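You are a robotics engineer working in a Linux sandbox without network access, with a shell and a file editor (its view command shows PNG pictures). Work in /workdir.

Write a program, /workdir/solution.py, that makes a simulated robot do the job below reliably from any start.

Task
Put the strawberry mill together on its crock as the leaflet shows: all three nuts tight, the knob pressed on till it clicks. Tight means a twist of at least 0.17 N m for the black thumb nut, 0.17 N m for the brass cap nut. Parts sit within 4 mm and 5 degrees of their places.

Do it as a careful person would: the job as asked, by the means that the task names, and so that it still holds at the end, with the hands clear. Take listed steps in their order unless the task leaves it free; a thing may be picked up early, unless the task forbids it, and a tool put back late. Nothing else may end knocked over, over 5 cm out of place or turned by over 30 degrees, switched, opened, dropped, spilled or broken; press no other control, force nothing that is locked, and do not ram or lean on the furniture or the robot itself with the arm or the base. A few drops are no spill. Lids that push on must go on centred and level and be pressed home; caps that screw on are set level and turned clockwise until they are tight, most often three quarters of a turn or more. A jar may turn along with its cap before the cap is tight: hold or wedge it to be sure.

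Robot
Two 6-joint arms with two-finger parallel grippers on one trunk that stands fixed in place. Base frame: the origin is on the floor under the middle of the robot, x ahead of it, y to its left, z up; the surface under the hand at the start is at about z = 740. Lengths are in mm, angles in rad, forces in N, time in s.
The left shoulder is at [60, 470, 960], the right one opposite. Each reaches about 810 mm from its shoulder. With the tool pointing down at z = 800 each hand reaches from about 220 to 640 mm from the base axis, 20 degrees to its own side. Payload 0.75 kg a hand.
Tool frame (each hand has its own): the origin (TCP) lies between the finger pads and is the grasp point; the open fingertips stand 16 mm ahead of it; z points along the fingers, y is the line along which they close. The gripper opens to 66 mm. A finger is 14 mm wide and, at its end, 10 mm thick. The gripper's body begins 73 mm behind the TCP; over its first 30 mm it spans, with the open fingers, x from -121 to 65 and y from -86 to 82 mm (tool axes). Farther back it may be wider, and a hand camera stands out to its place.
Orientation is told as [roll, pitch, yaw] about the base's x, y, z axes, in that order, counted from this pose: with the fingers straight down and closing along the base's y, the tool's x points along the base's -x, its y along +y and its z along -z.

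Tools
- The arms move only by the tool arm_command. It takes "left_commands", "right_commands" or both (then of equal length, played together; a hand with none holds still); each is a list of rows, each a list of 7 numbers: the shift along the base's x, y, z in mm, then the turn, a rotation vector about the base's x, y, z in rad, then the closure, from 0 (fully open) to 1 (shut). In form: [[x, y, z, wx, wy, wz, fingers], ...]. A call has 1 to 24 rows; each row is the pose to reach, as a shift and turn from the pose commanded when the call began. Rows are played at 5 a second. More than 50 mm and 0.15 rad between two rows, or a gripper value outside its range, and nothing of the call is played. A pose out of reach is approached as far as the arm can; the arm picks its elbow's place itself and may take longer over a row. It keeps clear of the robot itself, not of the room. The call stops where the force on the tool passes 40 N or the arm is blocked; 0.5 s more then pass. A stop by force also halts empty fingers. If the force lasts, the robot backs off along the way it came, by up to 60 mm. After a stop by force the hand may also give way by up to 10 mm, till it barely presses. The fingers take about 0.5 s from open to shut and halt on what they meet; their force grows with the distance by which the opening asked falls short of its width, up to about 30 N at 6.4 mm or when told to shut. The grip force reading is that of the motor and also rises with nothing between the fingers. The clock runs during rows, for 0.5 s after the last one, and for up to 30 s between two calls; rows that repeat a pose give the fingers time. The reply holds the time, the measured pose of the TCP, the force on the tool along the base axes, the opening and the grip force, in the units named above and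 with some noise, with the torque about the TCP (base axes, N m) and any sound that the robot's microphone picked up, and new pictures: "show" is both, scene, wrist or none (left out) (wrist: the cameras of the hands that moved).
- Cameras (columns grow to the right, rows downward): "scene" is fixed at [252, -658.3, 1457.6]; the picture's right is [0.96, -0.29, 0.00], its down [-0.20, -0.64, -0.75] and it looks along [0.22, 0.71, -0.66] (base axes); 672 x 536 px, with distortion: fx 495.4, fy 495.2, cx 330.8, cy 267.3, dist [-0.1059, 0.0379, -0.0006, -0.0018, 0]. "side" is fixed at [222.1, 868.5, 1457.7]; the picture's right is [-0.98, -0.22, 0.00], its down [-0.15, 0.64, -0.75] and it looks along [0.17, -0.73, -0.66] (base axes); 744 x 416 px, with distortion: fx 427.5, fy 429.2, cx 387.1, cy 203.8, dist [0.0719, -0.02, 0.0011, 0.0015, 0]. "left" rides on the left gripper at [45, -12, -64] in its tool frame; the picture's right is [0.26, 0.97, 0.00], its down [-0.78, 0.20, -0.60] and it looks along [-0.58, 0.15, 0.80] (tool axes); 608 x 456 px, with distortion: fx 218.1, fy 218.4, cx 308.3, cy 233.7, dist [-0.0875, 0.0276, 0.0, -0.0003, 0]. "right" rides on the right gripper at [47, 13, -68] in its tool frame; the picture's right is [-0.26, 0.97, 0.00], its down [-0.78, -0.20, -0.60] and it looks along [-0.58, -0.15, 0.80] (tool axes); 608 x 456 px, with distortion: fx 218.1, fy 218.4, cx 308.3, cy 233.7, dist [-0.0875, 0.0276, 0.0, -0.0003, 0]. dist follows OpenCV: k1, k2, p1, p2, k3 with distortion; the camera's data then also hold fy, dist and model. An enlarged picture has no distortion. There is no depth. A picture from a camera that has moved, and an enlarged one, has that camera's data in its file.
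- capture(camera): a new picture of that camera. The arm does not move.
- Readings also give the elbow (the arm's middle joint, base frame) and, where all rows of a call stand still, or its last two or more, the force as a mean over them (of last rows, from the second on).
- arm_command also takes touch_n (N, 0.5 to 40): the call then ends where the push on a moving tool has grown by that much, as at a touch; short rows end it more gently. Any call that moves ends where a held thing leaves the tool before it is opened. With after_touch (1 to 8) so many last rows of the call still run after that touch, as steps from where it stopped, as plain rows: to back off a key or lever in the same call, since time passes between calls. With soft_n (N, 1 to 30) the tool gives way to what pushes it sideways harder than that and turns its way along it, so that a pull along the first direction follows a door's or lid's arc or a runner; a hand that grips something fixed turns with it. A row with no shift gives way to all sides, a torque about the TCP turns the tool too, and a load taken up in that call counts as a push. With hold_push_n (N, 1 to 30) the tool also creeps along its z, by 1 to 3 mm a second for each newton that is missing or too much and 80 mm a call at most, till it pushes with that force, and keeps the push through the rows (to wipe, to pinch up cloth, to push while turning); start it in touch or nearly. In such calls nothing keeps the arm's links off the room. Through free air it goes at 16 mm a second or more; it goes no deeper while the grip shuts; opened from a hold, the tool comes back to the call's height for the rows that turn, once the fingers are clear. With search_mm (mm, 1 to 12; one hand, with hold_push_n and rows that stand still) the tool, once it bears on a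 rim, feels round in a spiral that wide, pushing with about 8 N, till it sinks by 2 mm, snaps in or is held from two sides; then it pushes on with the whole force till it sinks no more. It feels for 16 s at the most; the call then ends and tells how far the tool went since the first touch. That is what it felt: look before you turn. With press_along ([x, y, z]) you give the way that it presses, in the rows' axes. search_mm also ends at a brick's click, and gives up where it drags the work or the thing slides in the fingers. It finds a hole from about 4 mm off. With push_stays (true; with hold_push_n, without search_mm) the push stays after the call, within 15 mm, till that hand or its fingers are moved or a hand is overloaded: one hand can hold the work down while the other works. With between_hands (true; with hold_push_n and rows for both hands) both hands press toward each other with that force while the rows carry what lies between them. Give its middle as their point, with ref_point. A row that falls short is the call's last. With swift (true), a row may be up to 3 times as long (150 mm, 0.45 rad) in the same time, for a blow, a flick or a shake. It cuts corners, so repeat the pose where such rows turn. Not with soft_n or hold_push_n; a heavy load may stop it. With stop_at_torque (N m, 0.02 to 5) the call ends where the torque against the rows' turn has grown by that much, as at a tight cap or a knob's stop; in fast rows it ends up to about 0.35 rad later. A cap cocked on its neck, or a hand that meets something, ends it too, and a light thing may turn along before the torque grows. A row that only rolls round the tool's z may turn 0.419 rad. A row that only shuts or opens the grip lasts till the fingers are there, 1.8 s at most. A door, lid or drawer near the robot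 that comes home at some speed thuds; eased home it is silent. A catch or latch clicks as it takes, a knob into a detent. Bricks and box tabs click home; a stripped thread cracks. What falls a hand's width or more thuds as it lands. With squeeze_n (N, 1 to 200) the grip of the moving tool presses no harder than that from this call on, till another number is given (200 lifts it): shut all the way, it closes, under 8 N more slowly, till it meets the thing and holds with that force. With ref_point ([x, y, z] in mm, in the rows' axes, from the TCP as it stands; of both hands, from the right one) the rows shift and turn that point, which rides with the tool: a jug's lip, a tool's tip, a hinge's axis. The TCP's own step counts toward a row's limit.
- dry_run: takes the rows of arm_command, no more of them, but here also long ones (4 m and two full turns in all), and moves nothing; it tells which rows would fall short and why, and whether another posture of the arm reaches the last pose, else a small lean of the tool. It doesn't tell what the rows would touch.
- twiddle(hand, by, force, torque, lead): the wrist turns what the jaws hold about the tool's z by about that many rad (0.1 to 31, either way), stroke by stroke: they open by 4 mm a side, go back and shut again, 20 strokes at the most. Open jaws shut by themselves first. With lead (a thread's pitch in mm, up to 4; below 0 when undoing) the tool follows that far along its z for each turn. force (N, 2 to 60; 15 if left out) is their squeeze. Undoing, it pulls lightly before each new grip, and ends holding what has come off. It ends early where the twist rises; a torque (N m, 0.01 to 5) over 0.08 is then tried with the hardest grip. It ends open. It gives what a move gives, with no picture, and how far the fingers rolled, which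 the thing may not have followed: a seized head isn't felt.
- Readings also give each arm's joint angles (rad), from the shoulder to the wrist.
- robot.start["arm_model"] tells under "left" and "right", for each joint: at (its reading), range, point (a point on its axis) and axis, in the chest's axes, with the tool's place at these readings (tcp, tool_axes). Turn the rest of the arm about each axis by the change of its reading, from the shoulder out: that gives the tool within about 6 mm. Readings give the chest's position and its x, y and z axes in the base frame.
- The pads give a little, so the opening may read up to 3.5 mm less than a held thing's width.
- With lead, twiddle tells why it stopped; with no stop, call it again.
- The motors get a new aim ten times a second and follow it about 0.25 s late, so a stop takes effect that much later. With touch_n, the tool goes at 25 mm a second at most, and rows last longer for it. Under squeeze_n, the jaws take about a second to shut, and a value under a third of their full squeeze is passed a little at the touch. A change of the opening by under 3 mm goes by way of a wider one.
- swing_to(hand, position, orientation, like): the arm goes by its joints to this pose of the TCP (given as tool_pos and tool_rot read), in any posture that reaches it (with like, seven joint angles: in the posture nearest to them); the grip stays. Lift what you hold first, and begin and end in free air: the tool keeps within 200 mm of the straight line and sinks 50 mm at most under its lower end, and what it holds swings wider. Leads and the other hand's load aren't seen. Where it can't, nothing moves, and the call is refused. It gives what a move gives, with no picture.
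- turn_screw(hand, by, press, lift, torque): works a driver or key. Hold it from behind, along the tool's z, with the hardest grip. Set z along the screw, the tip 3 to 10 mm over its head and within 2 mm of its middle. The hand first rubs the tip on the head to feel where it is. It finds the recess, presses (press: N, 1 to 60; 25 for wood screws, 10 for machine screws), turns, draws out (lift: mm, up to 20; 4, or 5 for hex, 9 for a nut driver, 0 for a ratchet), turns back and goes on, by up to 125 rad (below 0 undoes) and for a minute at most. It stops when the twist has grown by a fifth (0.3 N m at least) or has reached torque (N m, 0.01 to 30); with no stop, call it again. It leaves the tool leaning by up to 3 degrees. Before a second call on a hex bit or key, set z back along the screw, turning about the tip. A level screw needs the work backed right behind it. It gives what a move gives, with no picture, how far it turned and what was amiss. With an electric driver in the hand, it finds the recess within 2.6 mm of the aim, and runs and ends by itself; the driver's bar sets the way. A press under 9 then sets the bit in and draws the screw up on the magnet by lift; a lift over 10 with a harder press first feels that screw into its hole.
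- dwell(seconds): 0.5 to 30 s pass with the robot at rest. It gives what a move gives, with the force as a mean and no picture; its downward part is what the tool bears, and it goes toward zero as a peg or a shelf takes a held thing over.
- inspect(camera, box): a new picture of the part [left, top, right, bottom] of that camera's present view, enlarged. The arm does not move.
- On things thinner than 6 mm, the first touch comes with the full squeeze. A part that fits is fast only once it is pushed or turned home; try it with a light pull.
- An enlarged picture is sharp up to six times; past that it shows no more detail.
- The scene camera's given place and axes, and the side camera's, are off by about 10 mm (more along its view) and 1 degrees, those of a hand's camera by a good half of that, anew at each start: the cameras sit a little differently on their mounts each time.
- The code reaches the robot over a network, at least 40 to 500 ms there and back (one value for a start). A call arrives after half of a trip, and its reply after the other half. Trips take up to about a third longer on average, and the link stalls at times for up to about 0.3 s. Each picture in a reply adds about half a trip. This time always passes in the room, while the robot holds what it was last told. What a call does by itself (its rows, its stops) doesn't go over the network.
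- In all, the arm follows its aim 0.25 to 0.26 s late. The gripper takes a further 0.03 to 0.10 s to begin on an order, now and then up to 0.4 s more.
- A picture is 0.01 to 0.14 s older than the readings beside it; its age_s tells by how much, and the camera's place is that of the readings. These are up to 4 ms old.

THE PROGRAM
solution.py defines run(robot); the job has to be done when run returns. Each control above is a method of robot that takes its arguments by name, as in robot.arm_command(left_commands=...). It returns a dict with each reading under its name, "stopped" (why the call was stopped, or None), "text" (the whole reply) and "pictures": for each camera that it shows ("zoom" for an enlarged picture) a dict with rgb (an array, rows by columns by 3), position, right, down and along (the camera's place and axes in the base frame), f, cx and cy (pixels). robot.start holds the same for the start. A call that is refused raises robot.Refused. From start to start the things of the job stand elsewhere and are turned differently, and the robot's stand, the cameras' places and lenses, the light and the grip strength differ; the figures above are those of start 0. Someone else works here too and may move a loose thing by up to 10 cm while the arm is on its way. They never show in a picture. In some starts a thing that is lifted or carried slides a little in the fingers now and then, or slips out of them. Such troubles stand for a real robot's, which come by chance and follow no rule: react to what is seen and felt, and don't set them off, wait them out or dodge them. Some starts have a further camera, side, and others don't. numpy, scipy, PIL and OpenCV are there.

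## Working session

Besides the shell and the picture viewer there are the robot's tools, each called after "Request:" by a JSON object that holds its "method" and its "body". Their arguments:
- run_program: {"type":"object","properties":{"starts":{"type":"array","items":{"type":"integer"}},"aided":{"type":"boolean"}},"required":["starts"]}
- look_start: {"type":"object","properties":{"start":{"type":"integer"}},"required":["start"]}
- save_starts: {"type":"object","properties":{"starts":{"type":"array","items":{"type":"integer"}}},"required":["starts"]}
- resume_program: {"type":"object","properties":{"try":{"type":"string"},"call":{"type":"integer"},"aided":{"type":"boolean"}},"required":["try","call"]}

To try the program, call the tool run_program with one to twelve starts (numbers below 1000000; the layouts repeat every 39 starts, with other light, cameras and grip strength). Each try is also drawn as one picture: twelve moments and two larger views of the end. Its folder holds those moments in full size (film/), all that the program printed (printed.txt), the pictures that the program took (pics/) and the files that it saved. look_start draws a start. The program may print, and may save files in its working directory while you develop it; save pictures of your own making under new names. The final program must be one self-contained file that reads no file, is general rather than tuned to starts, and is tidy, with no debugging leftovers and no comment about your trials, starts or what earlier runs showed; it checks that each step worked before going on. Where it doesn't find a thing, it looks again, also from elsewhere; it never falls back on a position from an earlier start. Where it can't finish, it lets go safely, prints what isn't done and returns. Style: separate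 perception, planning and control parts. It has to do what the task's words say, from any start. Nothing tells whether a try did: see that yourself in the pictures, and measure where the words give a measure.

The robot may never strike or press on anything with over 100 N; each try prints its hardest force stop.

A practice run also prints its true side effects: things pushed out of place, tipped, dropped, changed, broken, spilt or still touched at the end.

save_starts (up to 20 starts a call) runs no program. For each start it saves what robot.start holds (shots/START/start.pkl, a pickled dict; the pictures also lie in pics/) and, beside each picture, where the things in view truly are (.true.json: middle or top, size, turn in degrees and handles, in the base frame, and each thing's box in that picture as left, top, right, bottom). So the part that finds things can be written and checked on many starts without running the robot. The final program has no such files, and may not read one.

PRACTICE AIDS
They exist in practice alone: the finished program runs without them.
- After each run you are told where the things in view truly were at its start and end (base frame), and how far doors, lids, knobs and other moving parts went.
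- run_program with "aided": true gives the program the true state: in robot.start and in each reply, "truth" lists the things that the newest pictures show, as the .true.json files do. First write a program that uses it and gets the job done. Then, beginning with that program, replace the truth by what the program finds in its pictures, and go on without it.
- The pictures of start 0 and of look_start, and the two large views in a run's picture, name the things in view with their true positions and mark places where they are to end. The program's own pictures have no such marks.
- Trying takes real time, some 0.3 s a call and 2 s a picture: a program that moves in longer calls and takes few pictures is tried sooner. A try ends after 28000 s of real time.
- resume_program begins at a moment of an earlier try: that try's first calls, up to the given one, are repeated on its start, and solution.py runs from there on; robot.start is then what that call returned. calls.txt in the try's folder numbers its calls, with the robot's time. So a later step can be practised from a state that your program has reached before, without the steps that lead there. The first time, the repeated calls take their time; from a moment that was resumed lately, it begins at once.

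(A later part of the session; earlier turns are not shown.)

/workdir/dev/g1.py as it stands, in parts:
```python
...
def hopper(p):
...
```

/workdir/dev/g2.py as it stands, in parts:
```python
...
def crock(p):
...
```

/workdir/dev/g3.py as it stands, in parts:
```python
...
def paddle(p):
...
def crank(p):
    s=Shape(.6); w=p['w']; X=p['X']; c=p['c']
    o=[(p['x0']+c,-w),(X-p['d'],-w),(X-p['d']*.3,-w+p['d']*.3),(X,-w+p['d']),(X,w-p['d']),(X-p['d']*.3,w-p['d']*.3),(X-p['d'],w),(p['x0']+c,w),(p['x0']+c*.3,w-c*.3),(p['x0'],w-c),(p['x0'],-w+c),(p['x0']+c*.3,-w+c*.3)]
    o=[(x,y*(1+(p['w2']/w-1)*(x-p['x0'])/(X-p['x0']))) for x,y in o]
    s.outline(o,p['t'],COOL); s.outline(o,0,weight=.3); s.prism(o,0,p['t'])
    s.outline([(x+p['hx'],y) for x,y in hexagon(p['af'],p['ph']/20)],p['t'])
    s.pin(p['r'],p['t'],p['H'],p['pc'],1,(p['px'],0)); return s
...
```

Request:
{"method": "run_program", "body": {"starts": [110,127,128,129,130,131,132,133,134,135,136,137]}}

```text
start 110: the program ran to its end; ended at 1798 s after 1028 calls; force stops 0; side effects: none; picture: runs/058_start110/film.png
truly, at the start (base frame, mm): stoneware crock middle [431.0, -4.0, 795.0], turned 86.0 degrees; mill hopper middle [563.0, 427.0, 775.0], turned -94.0 degrees; sieve disc middle [356.0, 442.0, 754.0], turned 112.0 degrees; mill paddle middle [372.0, 316.0, 777.0], turned -91.0 degrees; red bridge bar middle [455.0, -255.0, 759.0], turned 0.0 degrees; mill crank middle [278.0, -370.0, 753.0], turned 91.0 degrees; black thumb nut middle [394.0, -150.0, 747.0], turned -84.0 degrees; black thumb nut middle [272.0, -101.0, 747.0], turned -167.0 degrees; brass cap nut middle [480.0, -308.0, 752.0], turned 108.0 degrees; red crank knob middle [265.0, -161.0, 757.0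], turned -52.0 degrees; yellow crank tray middle [455.0, -305.0, 748.0], turned -90.0 degrees; yellow hopper tray middle [459.0, 371.0, 749.0], turned -91.0 degrees
truly, at the end (base frame, mm): stoneware crock middle [326.0, 156.0, 795.0], turned 117.0 degrees; mill hopper middle [326.0, 155.0, 831.0], turned -63.0 degrees; sieve disc middle [327.0, 155.0, 813.0], turned 50.0 degrees; mill paddle middle [327.0, 156.0, 840.0], turned 49.0 degrees; red bridge bar middle [326.0, 156.0, 852.0], turned 117.0 degrees; mill crank middle [315.0, 182.0, 869.0], turned 114.0 degrees; black thumb nut middle [287.0, 232.0, 862.0], turned 64.0 degrees; black thumb nut middle [365.0, 78.0, 862.0], turned -42.0 degrees; brass cap nut middle [326.0, 157.0, 874.0], turned 121.0 degrees; red crank knob middle [303.0, 208.0, 881.0], turned 102.0 degrees; yellow hopper tray middle [458.0, 372.0, 749.0], turned -92.0 degrees; yellow crank tray middle [455.0, -305.0, 748.0], turned -90.0 degrees
The nut is tight: it bore a twist of 0.29 N m.
The second nut is tight: it bore a twist of 0.38 N m.
A setback on the way to the cap: the place for the cap is not to be seen.
The cap is tight: it bore a twist of 0.22 N m.
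The knob has clicked home.

start 127: the program ran to its end; ended at 2071 s after 1111 calls; force stops 0; side effects: none; picture: runs/058_start127/film.png
truly, at the start (base frame, mm): stoneware crock middle [557.0, 0.0, 795.0], turned -1.0 degrees; mill hopper middle [705.0, 357.0, 775.0], turned -76.0 degrees; sieve disc middle [538.0, 388.0, 754.0], turned 168.0 degrees; mill paddle middle [451.0, 143.0, 773.0], turned -174.0 degrees; red bridge bar middle [596.0, -273.0, 759.0], turned -1.0 degrees; mill crank middle [578.0, -186.0, 757.0], turned 176.0 degrees; black thumb nut middle [452.0, -164.0, 747.0], turned 56.0 degrees; black thumb nut middle [491.0, -362.0, 751.0], turned -46.0 degrees; brass cap nut middle [505.0, -313.0, 752.0], turned 91.0 degrees; red crank knob middle [623.0, -120.0, 757.0], turned -65.0 degrees; yellow crank tray middle [595.0, -323.0, 748.0], turned -91.0 degrees
truly, at the end (base frame, mm): stoneware crock middle [476.0, 131.0, 795.0], turned -14.0 degrees; mill hopper middle [478.0, 129.0, 831.0], turned 166.0 degrees; sieve disc middle [478.0, 128.0, 813.0], turned 169.0 degrees; mill paddle middle [478.0, 128.0, 840.0], turned 173.0 degrees; red bridge bar middle [478.0, 128.0, 852.0], turned -14.0 degrees; mill crank middle [450.0, 133.0, 870.0], turned 170.0 degrees; black thumb nut middle [561.0, 108.0, 862.0], turned -140.0 degrees; black thumb nut middle [394.0, 150.0, 862.0], turned 124.0 degrees; brass cap nut middle [477.0, 128.0, 874.0], turned -6.0 degrees; red crank knob middle [422.0, 138.0, 881.0], turned 124.0 degrees; yellow crank tray middle [595.0, -323.0, 748.0], turned -91.0 degrees; yellow hopper tray middle [600.0, 334.0, 749.0], turned -91.0 degrees
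The nut is tight: it bore a twist of 0.49 N m.
The second nut is tight: it bore a twist of 0.30 N m.
The cap is tight: it bore a twist of 0.24 N m.
The knob has clicked home.

start 128: the program ran to its end; ended at 1712 s after 1058 calls; force stops 0; side effects: none; picture: runs/058_start128/film.png
truly, at the start (base frame, mm): stoneware crock middle [505.0, 27.0, 795.0], turned 89.0 degrees; mill hopper middle [589.0, 425.0, 775.0], turned -73.0 degrees; sieve disc middle [403.0, 467.0, 754.0], turned 95.0 degrees; mill paddle middle [413.0, 355.0, 777.0], turned -85.0 degrees; red bridge bar middle [507.0, -209.0, 759.0], turned -5.0 degrees; mill crank middle [634.0, -59.0, 753.0], turned 128.0 degrees; black thumb nut middle [518.0, -277.0, 751.0], turned 130.0 degrees; black thumb nut middle [440.0, -151.0, 751.0], turned 18.0 degrees; brass cap nut middle [464.0, -271.0, 752.0], turned 80.0 degrees; red crank knob middle [339.0, -3.0, 757.0], turned 179.0 degrees; yellow crank tray middle [503.0, -259.0, 748.0], turned -95.0 degrees; yellow hopper tray middle [493.0, 420.0, 749.0], turned -85.0 degrees
truly, at the end (base frame, mm): stoneware crock middle [378.0, 193.0, 795.0], turned 108.0 degrees; mill hopper middle [377.0, 192.0, 831.0], turned -72.0 degrees; sieve disc middle [378.0, 191.0, 813.0], turned 36.0 degrees; mill paddle middle [377.0, 192.0, 840.0], turned -131.0 degrees; red bridge bar middle [377.0, 192.0, 852.0], turned 108.0 degrees; mill crank middle [368.0, 219.0, 869.0], turned 110.0 degrees; black thumb nut middle [404.0, 111.0, 862.0], turned 19.0 degrees; black thumb nut middle [351.0, 274.0, 862.0], turned 32.0 degrees; brass cap nut middle [377.0, 193.0, 874.0], turned 170.0 degrees; red crank knob middle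 [358.0, 246.0, 881.0], turned 19.0 degrees; yellow hopper tray middle [492.0, 420.0, 749.0], turned -85.0 degrees; yellow crank tray middle [501.0, -262.0, 748.0], turned -94.0 degrees
The nut is tight: it bore a twist of 0.31 N m.
A setback on the way to the second nut: the second nut is not where it was.
The second nut is tight: it bore a twist of 0.27 N m.
The cap is tight: it bore a twist of 0.22 N m.
The knob has clicked home.

start 129: the program ran to its end; ended at 1692 s after 1037 calls; force stops 0; side effects: none; picture: runs/058_start129/film.png
truly, at the start (base frame, mm): stoneware crock middle [369.0, 162.0, 795.0], turned -92.0 degrees; mill hopper middle [519.0, 471.0, 775.0], turned -84.0 degrees; sieve disc middle [561.0, 79.0, 750.0], turned -144.0 degrees; mill paddle middle [346.0, 424.0, 778.0], turned 35.0 degrees; red bridge bar middle [455.0, -155.0, 759.0], turned 0.0 degrees; mill crank middle [470.0, -336.0, 764.0], turned -104.0 degrees; black thumb nut middle [355.0, -360.0, 747.0], turned -88.0 degrees; black thumb nut middle [575.0, -111.0, 751.0], turned 60.0 degrees; brass cap nut middle [275.0, -94.0, 748.0], turned -98.0 degrees; red crank knob middle [425.0, -58.0, 757.0], turned 88.0 degrees; yellow crank tray middle [455.0, -205.0, 748.0], turned -90.0 degrees
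truly, at the end (base frame, mm): stoneware crock middle [350.0, 181.0, 795.0], turned -62.0 degrees; mill hopper middle [349.0, 180.0, 831.0], turned -62.0 degrees; sieve disc middle [350.0, 179.0, 813.0], turned 144.0 degrees; mill paddle middle [350.0, 180.0, 840.0], turned 176.0 degrees; red bridge bar middle [349.0, 180.0, 852.0], turned 118.0 degrees; mill crank middle [338.0, 206.0, 869.0], turned 114.0 degrees; black thumb nut middle [390.0, 105.0, 862.0], turned 127.0 degrees; black thumb nut middle [309.0, 256.0, 862.0], turned -79.0 degrees; brass cap nut middle [349.0, 181.0, 874.0], turned -149.0 degrees; red crank knob middle [327.0, 232.0, 881.0], turned -51.0 degrees; yellow hopper tray middle [449.0, 463.0, 749.0], turned -84.0 degrees; yellow crank tray middle [455.0, -205.0, 748.0], turned -90.0 degrees
A setback on the way to the bar: the bar slipped out of the fingers.
The nut is tight: it bore a twist of 0.36 N m.
The second nut is tight: it bore a twist of 0.27 N m.
A setback on the way to the cap: the cap slipped out of the fingers.
The cap is tight: it bore a twist of 0.20 N m.
The knob has clicked home.

start 130: the program ran to its end; ended at 1920 s after 1057 calls; force stops 0; side effects: none; picture: runs/058_start130/film.png
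truly, at the start (base frame, mm): stoneware crock middle [493.0, 13.0, 795.0], turned 145.0 degrees; mill hopper middle [532.0, 389.0, 775.0], turned -85.0 degrees; sieve disc middle [380.0, 439.0, 754.0], turned -102.0 degrees; mill paddle middle [383.0, 318.0, 777.0], turned -85.0 degrees; red bridge bar middle [455.0, -255.0, 759.0], turned 0.0 degrees; mill crank middle [339.0, -365.0, 757.0], turned -164.0 degrees; black thumb nut middle [320.0, -131.0, 747.0], turned -54.0 degrees; black thumb nut middle [528.0, -455.0, 747.0], turned 22.0 degrees; brass cap nut middle [629.0, -278.0, 748.0], turned -128.0 degrees; red crank knob middle [299.0, -79.0, 757.0], turned -163.0 degrees; yellow crank tray middle [455.0, -305.0, 748.0], turned -90.0 degrees
truly, at the end (base frame, mm): stoneware crock middle [321.0, 159.0, 795.0], turned 141.0 degrees; mill hopper middle [320.0, 160.0, 831.0], turned 141.0 degrees; sieve disc middle [320.0, 160.0, 813.0], turned -141.0 degrees; mill paddle middle [319.0, 161.0, 840.0], turned -98.0 degrees; red bridge bar middle [319.0, 160.0, 852.0], turned 141.0 degrees; mill crank middle [297.0, 177.0, 869.0], turned 143.0 degrees; black thumb nut middle [253.0, 214.0, 862.0], turned -113.0 degrees; black thumb nut middle [386.0, 105.0, 862.0], turned 159.0 degrees; brass cap nut middle [318.0, 161.0, 874.0], turned 86.0 degrees; red crank knob middle [274.0, 195.0, 881.0], turned 109.0 degrees; yellow hopper tray middle [460.0, 383.0, 749.0], turned -85.0 degrees; yellow crank tray middle [455.0, -305.0, 748.0], turned -90.0 degrees
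The nut is tight: it bore a twist of 0.32 N m.
The second nut is tight: it bore a twist of 0.29 N m.
The cap is tight: it bore a twist of 0.24 N m.
The knob has clicked home.

start 131: the program ran to its end; ended at 1594 s after 981 calls; force stops 0; side effects: none; picture: runs/058_start131/film.png
truly, at the start (base frame, mm): stoneware crock middle [556.0, -97.0, 795.0], turned 0.0 degrees; mill hopper middle [640.0, 313.0, 775.0], turned 150.0 degrees; sieve disc middle [437.0, 307.0, 754.0], turned -122.0 degrees; mill paddle middle [416.0, 92.0, 773.0], turned -134.0 degrees; red bridge bar middle [555.0, -305.0, 759.0], turned 0.0 degrees; mill crank middle [474.0, -370.0, 757.0], turned -83.0 degrees; black thumb nut middle [562.0, -405.0, 751.0], turned -120.0 degrees; black thumb nut middle [694.0, -126.0, 747.0], turned 9.0 degrees; brass cap nut middle [485.0, -519.0, 748.0], turned -62.0 degrees; red crank knob middle [746.0, -375.0, 757.0], turned 162.0 degrees; yellow hopper tray middle [548.0, 292.0, 749.0], turned -90.0 degrees; yellow crank tray middle [555.0, -355.0, 748.0], turned -90.0 degrees
truly, at the end (base frame, mm): stoneware crock middle [429.0, -157.0, 795.0], turned -21.0 degrees; mill hopper middle [431.0, -157.0, 831.0], turned 159.0 degrees; sieve disc middle [430.0, -159.0, 813.0], turned -14.0 degrees; mill paddle middle [430.0, -158.0, 840.0], turned -80.0 degrees; red bridge bar middle [430.0, -158.0, 852.0], turned -21.0 degrees; mill crank middle [403.0, -148.0, 869.0], turned 158.0 degrees; black thumb nut middle [512.0, -188.0, 862.0], turned -54.0 degrees; black thumb nut middle [351.0, -127.0, 862.0], turned -63.0 degrees; brass cap nut middle [429.0, -158.0, 874.0], turned 164.0 degrees; red crank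 knob middle [377.0, -137.0, 881.0], turned 173.0 degrees; yellow crank tray middle [556.0, -355.0, 748.0], turned -90.0 degrees; yellow hopper tray middle [548.0, 292.0, 749.0], turned -90.0 degrees
The nut is tight: it bore a twist of 0.28 N m.
The second nut is tight: it bore a twist of 0.32 N m.
The cap is tight: it bore a twist of 0.27 N m.
The knob has clicked home.

start 132: the program ran to its end; ended at 1709 s after 996 calls; force stops 0; side effects: none; picture: runs/058_start132/film.png
truly, at the start (base frame, mm): stoneware crock middle [365.0, -41.0, 795.0], turned 174.0 degrees; mill hopper middle [554.0, 282.0, 775.0], turned 73.0 degrees; sieve disc middle [387.0, 393.0, 754.0], turned -6.0 degrees; mill paddle middle [372.0, 115.0, 773.0], turned -139.0 degrees; red bridge bar middle [434.0, -230.0, 759.0], turned -2.0 degrees; mill crank middle [611.0, -236.0, 762.0], turned 124.0 degrees; black thumb nut middle [605.0, -102.0, 747.0], turned 104.0 degrees; black thumb nut middle [471.0, -444.0, 747.0], turned 173.0 degrees; brass cap nut middle [334.0, -343.0, 752.0], turned 34.0 degrees; red crank knob middle [421.0, -185.0, 761.0], turned -161.0 degrees; yellow crank tray middle [432.0, -280.0, 748.0], turned -92.0 degrees; yellow hopper tray middle [455.0, 325.0, 749.0], turned -90.0 degrees
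truly, at the end (base frame, mm): stoneware crock middle [337.0, -78.0, 795.0], turned 170.0 degrees; mill hopper middle [340.0, -78.0, 831.0], turned 170.0 degrees; sieve disc middle [340.0, -78.0, 813.0], turned 42.0 degrees; mill paddle middle [339.0, -78.0, 840.0], turned -9.0 degrees; red bridge bar middle [339.0, -78.0, 852.0], turned -10.0 degrees; mill crank middle [312.0, -73.0, 870.0], turned 169.0 degrees; black thumb nut middle [425.0, -93.0, 862.0], turned 36.0 degrees; black thumb nut middle [255.0, -63.0, 862.0], turned -15.0 degrees; brass cap nut middle [339.0, -78.0, 874.0], turned -69.0 degrees; red crank knob middle [283.0, -67.0, 881.0], turned 66.0 degrees; yellow hopper tray middle [455.0, 325.0, 749.0], turned -90.0 degrees; yellow crank tray middle [431.0, -280.0, 748.0], turned -92.0 degrees
A setback on the way to the hopper: the hopper slipped out of the fingers.
The nut is tight: it bore a twist of 0.36 N m.
The second nut is tight: it bore a twist of 0.41 N m.
A setback on the way to the crank: the crank slipped out of the fingers.
The cap is tight: it bore a twist of 0.39 N m.
The knob has clicked home.

start 133: the program ran to its end; ended at 2155 s after 1195 calls; force stops 0; side effects: none; picture: runs/058_start133/film.png
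truly, at the start (base frame, mm): stoneware crock middle [608.0, -47.0, 795.0], turned -167.0 degrees; mill hopper middle [626.0, 288.0, 775.0], turned -88.0 degrees; sieve disc middle [452.0, 300.0, 754.0], turned 86.0 degrees; mill paddle middle [445.0, 189.0, 777.0], turned -94.0 degrees; red bridge bar middle [555.0, -305.0, 759.0], turned 0.0 degrees; mill crank middle [403.0, -499.0, 753.0], turned 149.0 degrees; black thumb nut middle [472.0, -424.0, 751.0], turned 62.0 degrees; black thumb nut middle [471.0, -530.0, 747.0], turned 163.0 degrees; brass cap nut middle [683.0, -394.0, 752.0], turned -101.0 degrees; red crank knob middle [420.0, -196.0, 757.0], turned -115.0 degrees; yellow hopper tray middle [534.0, 240.0, 749.0], turned -94.0 degrees; yellow crank tray middle [555.0, -355.0, 748.0], turned -90.0 degrees
truly, at the end (base frame, mm): stoneware crock middle [429.0, -153.0, 795.0], turned 163.0 degrees; mill hopper middle [431.0, -155.0, 831.0], turned 163.0 degrees; sieve disc middle [431.0, -155.0, 813.0], turned 164.0 degrees; mill paddle middle [431.0, -155.0, 840.0], turned 167.0 degrees; red bridge bar middle [431.0, -155.0, 852.0], turned -18.0 degrees; mill crank middle [404.0, -146.0, 870.0], turned 162.0 degrees; black thumb nut middle [349.0, -129.0, 862.0], turned -112.0 degrees; black thumb nut middle [513.0, -180.0, 862.0], turned -52.0 degrees; brass cap nut middle [430.0, -155.0, 874.0], turned -75.0 degrees; red crank knob middle [377.0, -137.0, 881.0], turned 96.0 degrees; yellow crank tray middle [555.0, -355.0, 748.0], turned -90.0 degrees; yellow hopper tray middle [533.0, 241.0, 749.0], turned -94.0 degrees
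A setback on the way to the hopper: the hopper does not go in.
The nut is tight: it bore a twist of 0.27 N m.
The second nut is tight: it bore a twist of 0.36 N m.
The cap is tight: it bore a twist of 0.35 N m.
The knob has clicked home.

start 134: the program ran to its end; ended at 1663 s after 1057 calls; force stops 0; side effects: none; picture: runs/058_start134/film.png
truly, at the start (base frame, mm): stoneware crock middle [546.0, 35.0, 795.0], turned 16.0 degrees; mill hopper middle [621.0, 347.0, 775.0], turned -98.0 degrees; sieve disc middle [475.0, 423.0, 754.0], turned 82.0 degrees; mill paddle middle [459.0, 312.0, 777.0], turned -98.0 degrees; red bridge bar middle [555.0, -255.0, 759.0], turned 0.0 degrees; mill crank middle [403.0, -457.0, 761.0], turned -85.0 degrees; black thumb nut middle [486.0, -151.0, 747.0], turned 120.0 degrees; black thumb nut middle [554.0, -467.0, 747.0], turned -31.0 degrees; brass cap nut middle [641.0, -105.0, 748.0], turned -105.0 degrees; red crank knob middle [555.0, -408.0, 761.0], turned -69.0 degrees; yellow crank tray middle [555.0, -305.0, 748.0], turned -90.0 degrees; yellow hopper tray middle [551.0, 357.0, 749.0], turned -98.0 degrees
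truly, at the end (base frame, mm): stoneware crock middle [433.0, 140.0, 795.0], turned 10.0 degrees; mill hopper middle [434.0, 141.0, 831.0], turned -170.0 degrees; sieve disc middle [435.0, 142.0, 813.0], turned 4.0 degrees; mill paddle middle [434.0, 141.0, 840.0], turned -166.0 degrees; red bridge bar middle [434.0, 141.0, 852.0], turned 10.0 degrees; mill crank middle [407.0, 135.0, 870.0], turned -168.0 degrees; black thumb nut middle [519.0, 155.0, 862.0], turned -168.0 degrees; black thumb nut middle [349.0, 127.0, 862.0], turned 179.0 degrees; brass cap nut middle [433.0, 141.0, 874.0], turned 100.0 degrees; red crank knob middle [378.0, 129.0, 881.0], turned 119.0 degrees; yellow hopper tray middle [549.0, 357.0, 749.0], turned -99.0 degrees; yellow crank tray middle [555.0, -305.0, 748.0], turned -90.0 degrees
A setback on the way to the hopper: the crock is not where it was.
The nut is tight: it bore a twist of 0.31 N m.
The second nut is tight: it bore a twist of 0.29 N m.
The cap is tight: it bore a twist of 0.27 N m.
The knob has clicked home.

start 135: the program ran to its end; ended at 1910 s after 1209 calls; force stops 0; side effects: none; picture: runs/058_start135/film.png
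truly, at the start (base frame, mm): stoneware crock middle [430.0, 160.0, 795.0], turned -23.0 degrees; mill hopper middle [530.0, 398.0, 775.0], turned 79.0 degrees; sieve disc middle [345.0, 470.0, 754.0], turned 91.0 degrees; mill paddle middle [346.0, 358.0, 777.0], turned -89.0 degrees; red bridge bar middle [445.0, -132.0, 759.0], turned -6.0 degrees; mill crank middle [589.0, -235.0, 767.0], turned -143.0 degrees; black thumb nut middle [341.0, -76.0, 751.0], turned 69.0 degrees; black thumb nut middle [577.0, -161.0, 751.0], turned 48.0 degrees; brass cap nut middle [423.0, -372.0, 748.0], turned -27.0 degrees; red crank knob middle [317.0, -128.0, 761.0], turned -159.0 degrees; yellow crank tray middle [440.0, -182.0, 748.0], turned -96.0 degrees; yellow hopper tray middle [430.0, 416.0, 749.0], turned -89.0 degrees; mill leaflet middle [740.0, 120.0, 873.0], turned -88.0 degrees
truly, at the end (base frame, mm): stoneware crock middle [344.0, 171.0, 795.0], turned -23.0 degrees; mill hopper middle [347.0, 171.0, 831.0], turned -23.0 degrees; sieve disc middle [348.0, 172.0, 813.0], turned 73.0 degrees; mill paddle middle [347.0, 172.0, 840.0], turned 100.0 degrees; red bridge bar middle [347.0, 171.0, 852.0], turned -23.0 degrees; mill crank middle [321.0, 182.0, 869.0], turned 157.0 degrees; black thumb nut middle [426.0, 138.0, 862.0], turned 134.0 degrees; black thumb nut middle [267.0, 204.0, 862.0], turned -86.0 degrees; brass cap nut middle [346.0, 172.0, 874.0], turned -20.0 degrees; red crank knob middle [294.0, 194.0, 881.0], turned 42.0 degrees; yellow hopper tray middle [429.0, 417.0, 749.0], turned -90.0 degrees; yellow crank tray middle [440.0, -182.0, 748.0], turned -96.0 degrees
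A setback on the way to the hopper: the crock is not where it was.
A setback on the way to the hopper: the hopper is not where it was.
The nut is tight: it bore a twist of 0.31 N m.
The second nut is tight: it bore a twist of 0.36 N m.
A setback on the way to the cap: the crank does not turn along with its cap.
The cap is tight: it bore a twist of 0.24 N m.
The knob has clicked home.

start 136: the program ran to its end; ended at 1976 s after 1060 calls; force stops 0; side effects: none; picture: runs/058_start136/film.png
truly, at the start (base frame, mm): stoneware crock middle [463.0, 19.0, 795.0], turned -179.0 degrees; mill hopper middle [562.0, 367.0, 775.0], turned -69.0 degrees; sieve disc middle [405.0, 433.0, 754.0], turned 96.0 degrees; mill paddle middle [650.0, 163.0, 773.0], turned 91.0 degrees; red bridge bar middle [485.0, -198.0, 759.0], turned 2.0 degrees; mill crank middle [315.0, -369.0, 753.0], turned -83.0 degrees; black thumb nut middle [502.0, -394.0, 747.0], turned 91.0 degrees; black thumb nut middle [439.0, -262.0, 751.0], turned 162.0 degrees; brass cap nut middle [426.0, -410.0, 748.0], turned 166.0 degrees; red crank knob middle [516.0, -305.0, 761.0], turned -161.0 degrees; yellow crank tray middle [487.0, -248.0, 748.0], turned -88.0 degrees
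truly, at the end (base frame, mm): stoneware crock middle [381.0, 165.0, 795.0], turned -170.0 degrees; mill hopper middle [383.0, 166.0, 831.0], turned -170.0 degrees; sieve disc middle [384.0, 168.0, 813.0], turned 24.0 degrees; mill paddle middle [383.0, 167.0, 840.0], turned 135.0 degrees; red bridge bar middle [382.0, 166.0, 852.0], turned -170.0 degrees; mill crank middle [355.0, 161.0, 869.0], turned -169.0 degrees; black thumb nut middle [468.0, 181.0, 862.0], turned -88.0 degrees; black thumb nut middle [299.0, 151.0, 862.0], turned -116.0 degrees; brass cap nut middle [382.0, 167.0, 874.0], turned -31.0 degrees; red crank knob middle [327.0, 155.0, 881.0], turned 80.0 degrees; yellow hopper tray middle [496.0, 387.0, 749.0], turned -84.0 degrees; yellow crank tray middle [487.0, -248.0, 748.0], turned -88.0 degrees
A setback on the way to the sieve: the sieve slipped out of the fingers.
The nut is tight: it bore a twist of 0.43 N m.
The second nut is tight: it bore a twist of 0.32 N m.
The cap is tight: it bore a twist of 0.40 N m.
The knob has clicked home.

start 137: the program ran to its end; ended at 1765 s after 1147 calls; force stops 0; side effects: none; picture: runs/058_start137/film.png
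truly, at the start (base frame, mm): stoneware crock middle [556.0, -18.0, 795.0], turned -165.0 degrees; mill hopper middle [627.0, 234.0, 775.0], turned -96.0 degrees; sieve disc middle [479.0, 305.0, 754.0], turned 84.0 degrees; mill paddle middle [467.0, 194.0, 777.0], turned -96.0 degrees; red bridge bar middle [555.0, -305.0, 759.0], turned 0.0 degrees; mill crank middle [589.0, -222.0, 763.0], turned 118.0 degrees; black thumb nut middle [477.0, -532.0, 747.0], turned 80.0 degrees; black thumb nut middle [382.0, -325.0, 747.0], turned 51.0 degrees; brass cap nut middle [403.0, -502.0, 748.0], turned 46.0 degrees; red crank knob middle [705.0, -166.0, 757.0], turned -70.0 degrees; yellow hopper tray middle [557.0, 242.0, 749.0], turned -96.0 degrees; yellow crank tray middle [555.0, -355.0, 748.0], turned -90.0 degrees
truly, at the end (base frame, mm): stoneware crock middle [427.0, -159.0, 795.0], turned 172.0 degrees; mill hopper middle [427.0, -160.0, 831.0], turned -8.0 degrees; sieve disc middle [426.0, -160.0, 813.0], turned -156.0 degrees; mill paddle middle [425.0, -161.0, 840.0], turned -128.0 degrees; red bridge bar middle [426.0, -160.0, 852.0], turned -8.0 degrees; mill crank middle [397.0, -157.0, 869.0], turned 172.0 degrees; black thumb nut middle [512.0, -171.0, 862.0], turned -87.0 degrees; black thumb nut middle [342.0, -148.0, 862.0], turned -171.0 degrees; brass cap nut middle [424.0, -160.0, 874.0], turned 130.0 degrees; red crank knob middle [369.0, -153.0, 881.0], turned -110.0 degrees; yellow crank tray middle [555.0, -355.0, 748.0], turned -90.0 degrees; yellow hopper tray middle [557.0, 242.0, 749.0], turned -96.0 degrees
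The nut is tight: it bore a twist of 0.33 N m.
The second nut is tight: it bore a twist of 0.31 N m.
A setback on the way to the crank: the crank does not sit right.
A setback on the way to the cap: the cap is not where it was.
The cap is tight: it bore a twist of 0.29 N m.
The knob has clicked home.
```

```bash
cd /workdir; cmp solution.py /tmp/solution_058.py && cmp solution.py runs/058_start137/solution.py && echo "solution.py is the version tried"; ls runs/058_start110/film; python - <<'EOF'
import numpy as np
# crock(x,y,yaw) hopper(x,y,yaw) sieve paddle(x,y,yaw) bar(x,y,yaw) crank(x,y,yaw) nut nut cap knob, as reported at the end
E={110:[(326,156,117),(326,155,-63),(327,155),(327,156,49),(326,156,117),(315,182,114),(287,232),(365,78),(326,157),(303,208)],
127:[(476,131,-14),(478,129,166),(478,128),(478,128,173),(478,128,-14),(450,133,170),(561,108),(394,150),(477,128),(422,138)],
128:[(378,193,108),(377,192,-72),(378,191),(377,192,-131),(377,192,108),(368,219,110),(404,111),(351,274),(377,193),(358,246)],
129:[(350,181,-62),(349,180,-62),(350,179),(350,180,176),(349,180,118),(338,206,114),(390,105),(309,256),(349,181),(327,232)],
130:[(321,159,141),(320,160,141),(320,160),(319,161,-98),(319,160,141),(297,177,143),(253,214),(386,105),(318,161),(274,195)],
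131:[(429,-157,-21),(431,-157,159),(430,-159),(430,-158,-80),(430,-158,-21),(403,-148,158),(512,-188),(351,-127),(429,-158),(377,-137)],
132:[(337,-78,170),(340,-78,170),(340,-78),(339,-78,-9),(339,-78,-10),(312,-73,169),(425,-93),(255,-63),(339,-78),(283,-67)],
133:[(429,-153,163),(431,-155,163),(431,-155),(431,-155,167),(431,-155,-18),(404,-146,162),(349,-129),(513,-180),(430,-155),(377,-137)],
134:[(433,140,10),(434,141,-170),(435,142),(434,141,-166),(434,141,10),(407,135,-168),(519,155),(349,127),(433,141),(378,129)],
135:[(344,171,-23),(347,171,-23),(348,172),(347,172,100),(347,171,-23),(321,182,157),(426,138),(267,204),(346,172),(294,194)],
136:[(381,165,-170),(383,166,-170),(384,168),(383,167,135),(382,166,-170),(355,161,-169),(468,181),(299,151),(382,167),(327,155)],
137:[(427,-159,172),(427,-160,-8),(426,-160),(425,-161,-128),(426,-160,-8),(397,-157,172),(512,-171),(342,-148),(424,-160),(369,-153)]}
w=lambda a,p:abs((a+p/2)%p-p/2); d=lambda a,b:np.hypot(a[0]-b[0],a[1]-b[1]); h=lambda a:np.array([np.cos(np.radians(a)),np.sin(np.radians(a))])
print('start hopper/crock sieve/hopper paddle/sieve bar/hopper nuts/studs cap/paddle knob/pin | deg: hopper bar crank-on-hex | sieve/crock')
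for s,(c,ho,si,pa,ba,cr,n1,n2,ca,kn) in E.items():
    studs=[np.array(ho[:2])+k*86*h(ho[2]) for k in(1,-1)]
    print(s,*['%.1f'%v for v in(d(ho,c),d(si,ho),d(pa,si),d(ba,ho),max(min(d(n,t) for t in studs) for n in(n1,n2)),d(ca,pa),d(kn,np.array(cr[:2])+29.3*h(cr[2])))],'|',w(ho[2]-c[2],180),w(ba[2]-ho[2],180),w(cr[2]-pa[2],60),'| %.1f'%d(si,c))
EOF
```

```text
solution.py is the version tried
00_0s.png
01_57s.png
02_104s.png
03_178s.png
04_282s.png
05_439s.png
06_611s.png
07_840s.png
08_1037s.png
09_1277s.png
10_1494s.png
11_1798s.png
start hopper/crock sieve/hopper paddle/sieve bar/hopper nuts/studs cap/paddle knob/pin | deg: hopper bar crank-on-hex | sieve/crock
110 1.0 1.0 1.0 1.0 0.4 1.4 0.8 | 0.0 0.0 5.0 | 1.4
127 2.8 1.0 0.0 1.0 0.6 1.0 0.9 | 0.0 0.0 3.0 | 3.6
128 1.4 1.4 1.4 0.0 0.9 1.0 0.5 | 0.0 0.0 1.0 | 2.0
129 1.4 1.4 1.0 0.0 1.1 1.4 1.2 | 0.0 0.0 2.0 | 2.0
130 1.4 0.0 1.4 1.0 1.2 1.0 0.5 | 0.0 0.0 1.0 | 1.4
131 2.0 2.2 1.0 1.4 0.9 1.0 1.2 | 0.0 0.0 2.0 | 2.2
132 3.0 0.0 1.0 1.0 0.3 0.0 0.5 | 0.0 0.0 2.0 | 3.0
133 2.8 0.0 0.0 0.0 0.9 1.0 0.9 | 0.0 1.0 5.0 | 2.8
134 1.4 1.4 1.4 0.0 1.0 1.0 0.4 | 0.0 0.0 2.0 | 2.8
135 3.0 1.4 1.0 0.0 1.0 1.0 0.6 | 0.0 0.0 3.0 | 4.1
136 2.2 2.2 1.4 1.0 0.7 1.0 0.9 | 0.0 0.0 4.0 | 4.2
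137 1.0 1.0 1.4 1.0 1.0 1.4 1.0 | 0.0 0.0 0.0 | 1.4
```

```bash
cd /workdir && python - <<'EOF'
import cv2,glob,numpy as np
ims=[]
for s in (110,*range(127,138)):
    f=f'runs/058_start{s}/film.png'; im=cv2.imread(f)
    t=im[400:600,960:1280]; t=cv2.resize(t[:, 30:290],None,fx=1.5,fy=1.5,interpolation=cv2.INTER_CUBIC)
    t=(255*(t/255.)**.8).astype(np.uint8); cv2.putText(t,str(s),(330,20),0,.6,(0,0,0),4); cv2.putText(t,str(s),(330,20),0,.6,(255,255,255),1); ims.append(t)
cv2.imwrite('view/ends.png',np.vstack([np.hstack(ims[k:k+4]) for k in (0,4,8)]))
EOF
```

```text
(no output)
```

View /workdir/view/ends.png

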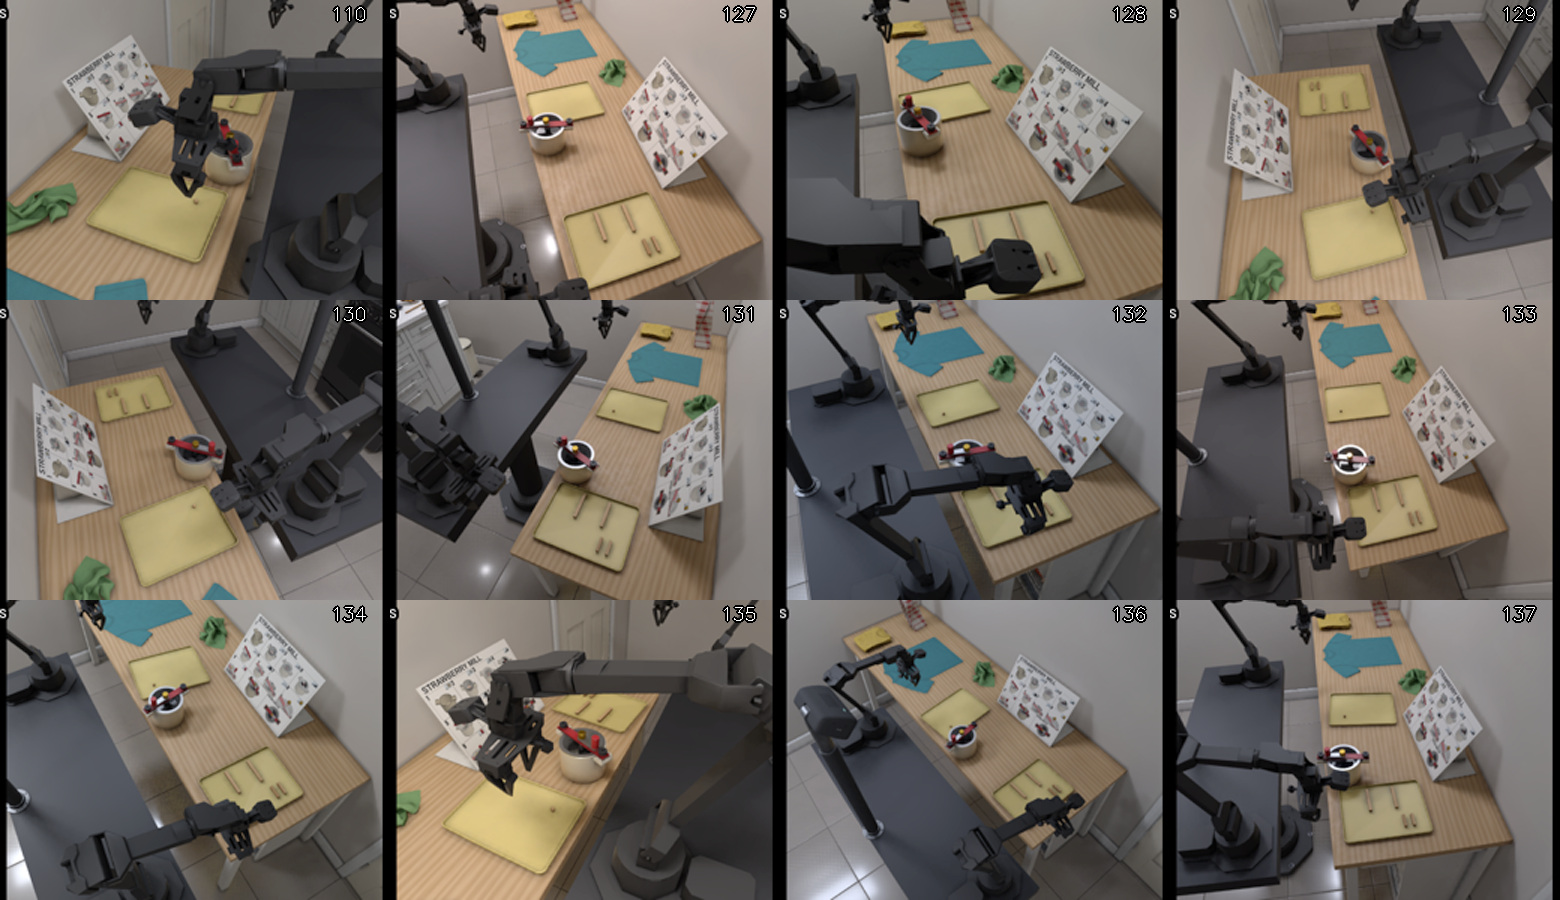

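```bash
cd /workdir && python - <<'EOF'
import glob,re,ast,numpy as np
for f in sorted(glob.glob('runs/0[45]*/log.txt')):
    L=open(f).read().split('\n'); idx=[i for i,l in enumerate(L) if 'off middle' in l]
    if not idx: continue
    out=[]
    for l in L[idx[0]:]:
        if 'off middle' in l:
            m=re.match(r'\[\d+\] off middle \[([^\]]*)\] (.*)',l); v=[float(x) for x in m[1].split()]; T={t[0]:t for t in ast.literal_eval(m[2])}
            s=f'seen {v[0]:+.1f}/{v[1]:+.1f}'
            if 'crock' in T and 'hopper' in T:
                a=np.radians(T['hopper'][2]); d=np.subtract(T['crock'][1],T['hopper'][1])[:2]; s+=f' true |{abs(d@(np.cos(a),np.sin(a))):.1f}|/{abs(d@(-np.sin(a),np.cos(a))):.1f}'
            out.append(s)
        elif ' slid ' in l: out.append('s'+l.split()[2])
        elif 'STOPPED' in l or 'SETBACK' in l: out.append(l[:60])
    print(f[5:-8],*out)
EOF
grep -h "hopper is left" runs/05*/printed.txt runs/049*/printed.txt | sort | uniq -c
```

```text
046_start22 seen +0.7/+0.5 true |1.7|/1.4 seen +1.1/+0.6 true |1.7|/1.4
047_start41 seen +2.3/-0.2 true |2.2|/0.0 s0.5 s1.5 seen -2.5/+0.9 true |3.1|/0.4 s0.5 s1.5 seen +0.8/+0.5 true |0.0|/0.0
047_start43 seen +2.0/+0.3 true |2.2|/0.2 s0.5 s1.5 s2.5 seen -1.8/+0.8 true |1.9|/0.7 s0.5 s1.5 seen +1.0/+0.3 true |0.0|/0.0
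047_start45 seen -2.1/-1.0 true |1.9|/0.7 s0.5 s1.5 seen +2.7/-1.0 true |2.2|/0.3 s0.5 s1.5 seen -0.4/-0.9 true |0.9|/0.3
047_start47 seen -2.5/+0.2 true |1.9|/0.7 s0.5 s1.5 s2.5 seen +2.0/-0.3 true |2.2|/0.3 s0.5 s1.5 seen -2.5/-0.0 true |1.9|/0.7 s0.5 s1.5
047_start52 seen +1.6/+0.2 true |1.4|/0.2 s0.5 s1.5 seen -0.4/-0.4 true |0.8|/0.6
047_start56 seen -2.4/-0.3 true |2.1|/0.7 s0.5 s1.5 s2.5 seen +2.3/+0.3 true |2.0|/0.3 s0.5 s1.5 seen -2.4/-0.7 true |2.1|/0.7 s0.5 s1.5 s2.5
047_start57 seen +1.3/-0.9 true |1.7|/1.4
047_start58 seen +2.3/-0.0 true |3.0|/0.3 s0.5 s1.5 seen -1.6/-0.3 true |1.0|/0.1 s0.5 s1.5 seen +0.3/+0.1 true |0.0|/0.0
047_start59 seen -2.3/-0.0 true |1.9|/1.1 s0.5 s1.5 s2.5 seen +1.4/+0.0 true |1.1|/0.9 s0.5 s1.5 seen -2.3/+1.0 true |2.0|/0.1 s0.5 s1.5
047_start61 seen +2.1/+1.0 true |2.8|/0.5 s0.5 s1.5 seen -2.0/-0.8 true |1.9|/1.1 s0.5 s1.5 seen +0.4/-0.4 true |0.5|/0.8
048_start45 seen +2.3/-0.9 true |1.8|/1.4 s0.5 s1.5 seen -2.5/-0.2 true |1.8|/0.8 s0.5 s1.5 seen +2.3/-0.5 true |2.2|/0.0 s0.5 s1.5
048_start55 seen -1.1/+1.1 true |1.2|/0.7
048_start62 seen -2.6/-0.1 true |2.0|/0.1 s0.5 s1.5 seen +1.8/+0.6 true |2.1|/0.9 s0.5 s1.5 seen -2.1/-1.0 true |1.1|/0.9 s0.5 s1.5
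048_start63 seen +2.0/+1.4 true |2.8|/1.0 s0.5 s1.5 seen -2.3/+1.4 true |2.5|/1.2 s0.5 s1.5 s2.5 seen +2.0/+0.6 true |2.2|/0.3 s0.5 s1.5
048_start66 seen -0.7/+1.3 true |1.2|/0.7
048_start78 seen -2.0/-1.2 true |2.2|/0.5 s0.5 s1.5 seen +1.8/-0.7 true |1.9|/0.4 s0.5 s1.5 seen -2.4/-1.1 true |2.4|/1.5 s0.5 s1.5
048_start79 seen -2.5/+0.6 true |2.2|/0.5 s0.5 s1.5 seen +2.4/+0.2 true |2.9|/0.8 s0.5 s1.5 seen -2.7/+1.3 true |2.4|/1.5 s0.5 s1.5
048_start80 seen +1.9/+1.0 true |1.3|/0.5 s0.5 seen +0.7/+1.1 true |0.4|/0.9
048_start82 seen +2.2/+0.9 true |1.7|/1.4 s0.5 seen +1.0/+0.5 true |0.4|/0.9
049_start49 seen +2.4/+0.9 true |1.9|/0.5 s0.5 seen +0.6/+1.2 true |0.7|/1.2
049_start65 seen +1.9/-0.5 true |2.0|/0.3 s0.5 s1.5 seen -2.4/-0.5 true |2.1|/0.6 s0.5 s1.5 seen +2.0/-0.8 true |3.0|/0.5 s0.5 s1.5
049_start81 seen -1.1/+1.2 true |1.2|/0.8
049_start83 seen +1.8/-1.1 true |1.6|/1.2 s0.5 s1.5 seen -0.0/-0.6 true |0.0|/0.0
049_start84 seen +2.5/+0.1 true |2.2|/0.1 s0.5 s1.5 seen -2.5/+0.9 true |2.6|/1.0 s0.5 s1.5 seen +2.5/+0.1 true |2.2|/0.1 s0.5 s1.5
049_start85 seen -1.9/-1.2 true |3.0|/0.1 s0.5 s1.5 seen +0.8/-1.0 true |1.0|/0.0
049_start86 seen -2.4/+0.6 true |2.2|/0.3 s0.5 s1.5 seen +2.3/+0.2 true |2.2|/0.3 s0.5 s1.5 seen -2.2/+1.0 true |2.2|/0.3 s0.5 s1.5
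049_start87 seen +2.0/+0.1 true |3.0|/0.4 s0.5 s1.5 seen -0.4/-1.1 true |0.1|/1.0
049_start88 seen +2.1/+0.6 true |1.7|/1.4 s0.5 s1.5 s2.5 seen -2.4/-0.6 true |2.9|/0.6 s0.5 s1.5 seen +1.8/+0.1 true |2.0|/0.4 s0.5 s1.5
049_start89 seen +2.2/+0.9 true |2.6|/1.2 s0.5 s1.5 seen -0.8/+0.8 true |0.9|/0.3
049_start90 seen +2.4/-0.5 true |2.2|/0.1 s0.5 seen -0.1/-0.7 true |0.5|/0.9
049_start91 seen +2.0/+0.6 true |2.2|/0.4 s0.5 s1.5 s2.5 seen -0.2/+0.1 true |0.0|/0.0
050_start100 seen -0.6/-1.3 true |0.5|/0.8
050_start101 seen +2.2/+1.0 true |2.1|/0.8 s0.5 s1.5 seen -1.9/-0.4 true |2.0|/0.2
050_start102 seen +2.0/+0.6 true |2.0|/0.2 s0.5 s1.5 seen -2.1/+1.2 true |2.1|/0.7
050_start92 seen +1.7/-0.3 true |1.7|/1.5 s0.5 s1.5 seen -2.5/+1.1 true |2.6|/1.1
050_start93 seen +2.2/-0.3 true |2.2|/0.4 s0.5 s1.5 seen -2.3/+1.2 true |2.2|/0.4
050_start94 seen +0.3/-0.3 true |0.2|/1.0
050_start95 seen -2.3/+0.6 true |2.7|/1.6
050_start96 seen -2.3/-0.6 true |3.1|/0.5
050_start97 seen -1.9/-0.8 true |2.3|/1.6
050_start98 seen -2.3/+1.4 true |2.2|/0.3
050_start99 seen -0.3/+0.8 true |0.0|/0.0
051_start103 seen -2.5/+1.3 true |1.5|/1.6
051_start104 seen +2.4/+0.1 true |2.0|/0.3 s0.5 s1.5 seen -2.4/-0.1 true |2.1|/0.7
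051_start105 seen -2.6/+0.6 true |2.2|/0.3
051_start117 seen -2.2/-0.0 true |2.0|/0.3
051_start118 seen +2.4/-0.3 true |2.2|/0.4 s0.5 s1.5 seen -2.9/+0.4 true |2.2|/0.4
051_start119 seen +1.8/+0.7 true |1.2|/0.7 s0.5 seen +0.8/+0.7 true |1.2|/0.7
051_start120 seen +2.3/-0.7 true |2.2|/0.4 s0.5 s1.5 s2.5 seen -2.5/+0.7 true |2.2|/0.5
051_start121 seen +1.0/+0.5 true |1.3|/0.5 s0.5 s1.5 seen -1.2/+0.9 true |1.5|/1.7
051_start122 seen +2.1/+1.2 true |2.1|/0.9 s0.5 s1.5 seen -0.6/+1.2 true |0.1|/1.4
051_start123 seen -2.5/+0.7 true |2.2|/0.1
051_start125 seen +0.5/+1.2 true |0.3|/0.9
056_start31 seen +2.2/+0.9 true |2.6|/1.1 s0.5 s1.5 seen -0.5/+1.1 true |0.4|/0.9
056_start37 seen +2.4/-0.3 true |2.0|/0.1 s0.5 s1.5 seen -1.6/-0.6 true |2.0|/0.1
056_start38 seen +2.4/-0.1 true |2.9|/0.9 s0.5 s1.5 seen -2.5/+0.8 true |2.2|/0.4
```

```bash
cd /workdir && cmp solution.py /tmp/solution_058.py && echo same && python3 -m py_compile solution.py && wc -l solution.py && grep -nE "open\(|np\.load|pickle|imread|imwrite|truth|\.save\(" solution.py; ls; ls -d */ | head -50
```

```text
same
3250 solution.py
__pycache__
dev
pics
runs
shots
solution.py
src
start0
view
__pycache__/
dev/
pics/
runs/
shots/
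src/
start0/
view/
```

```bash
cd /workdir && ls runs | tail -20 && ls src dev && wc -l src/* && ls runs/$(ls runs | tail -1) | head -30
```

```text
057_start70
057_start71
057_start72
057_start73
057_start74
057_start75
057_start76
057_start77
058_start110
058_start127
058_start128
058_start129
058_start130
058_start131
058_start132
058_start133
058_start134
058_start135
058_start136
058_start137
dev:
b1.py
b2.py
b3.py
b4.py
b5.py
b6.py
build.sh
c1.py
c2.py
cal.pkl
cal0.pkl
cal10.pkl
ce1.py
d0.py
d1.py
d2.py
d3.py
d4.py
e1.py
e10.py
e11.py
e12.py
e13.py
e14.py
e15.py
e16.py
e2.py
e3.py
e4.py
e5.py
e6.py
e7.py
e8.py
e9.py
f1.py
f2.py
f3.py
f4.py
f5.py
f6.py
fr1.py
fr2.py
fr3.py
fr4.py
fr5.py
fr6.py
fr7.py
fr8.py
g1.py
g2.py
g3.py
g4.py
geo.py
h1.py
h2.py
h3.py
harness.py
help.py
hop.pkl
k1.py
k2.py
k3.py
k4.py
k5.py
l2.py
l3.py
lay.py
lg.sh
lib.py
m.py
main.py
main2.py
mont.py
mv.py
o1.py
off.py
ortho.py
p1.py
p2.py
p3.py
p4.py
p5.py
p6.py
p7.py
p8.py
pc1.py
picks.py
plan.py
pp.py
q.py
q2.py
q3.py
r1.py
rec.py
s1.py
s2.py
showlog.py
sl1.py
sv.py
sv1.py
sv2.py
sv3.py
sv4.py
sv5.py
sv6.py
sv7.py
t1.py
t2.py
t3.py
t4.py
tb1.py
tb2.py
tb3.py
tb4.py
ti1.py
ti2.py
tr1.py
tr2.py
trays.py
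truth.py
tw1.py
tw2.py
v.sh
w1.py
worlds.py
x1.py
x2.py
x3_full.py
x4.py
x5.py
x6.py
x7.py
x8.py
xlib.py

src:
00_head.py
10_shape.py
15_parts.py
20_fit.py
25_map.py
30_kinematics.py
32_calibrate.py
40_plan.py
50_arm.py
60_skills.py
70_scout.py
80_fitting.py
85_fastening.py
90_job.py
   136 src/00_head.py
   192 src/10_shape.py
   190 src/15_parts.py
   362 src/20_fit.py
   162 src/25_map.py
   128 src/30_kinematics.py
    91 src/32_calibrate.py
   604 src/40_plan.py
   261 src/50_arm.py
   298 src/60_skills.py
   189 src/70_scout.py
   344 src/80_fitting.py
   225 src/85_fastening.py
    99 src/90_job.py
  3281 total
calls.txt
film
film.png
pics
printed.txt
solution.py
```

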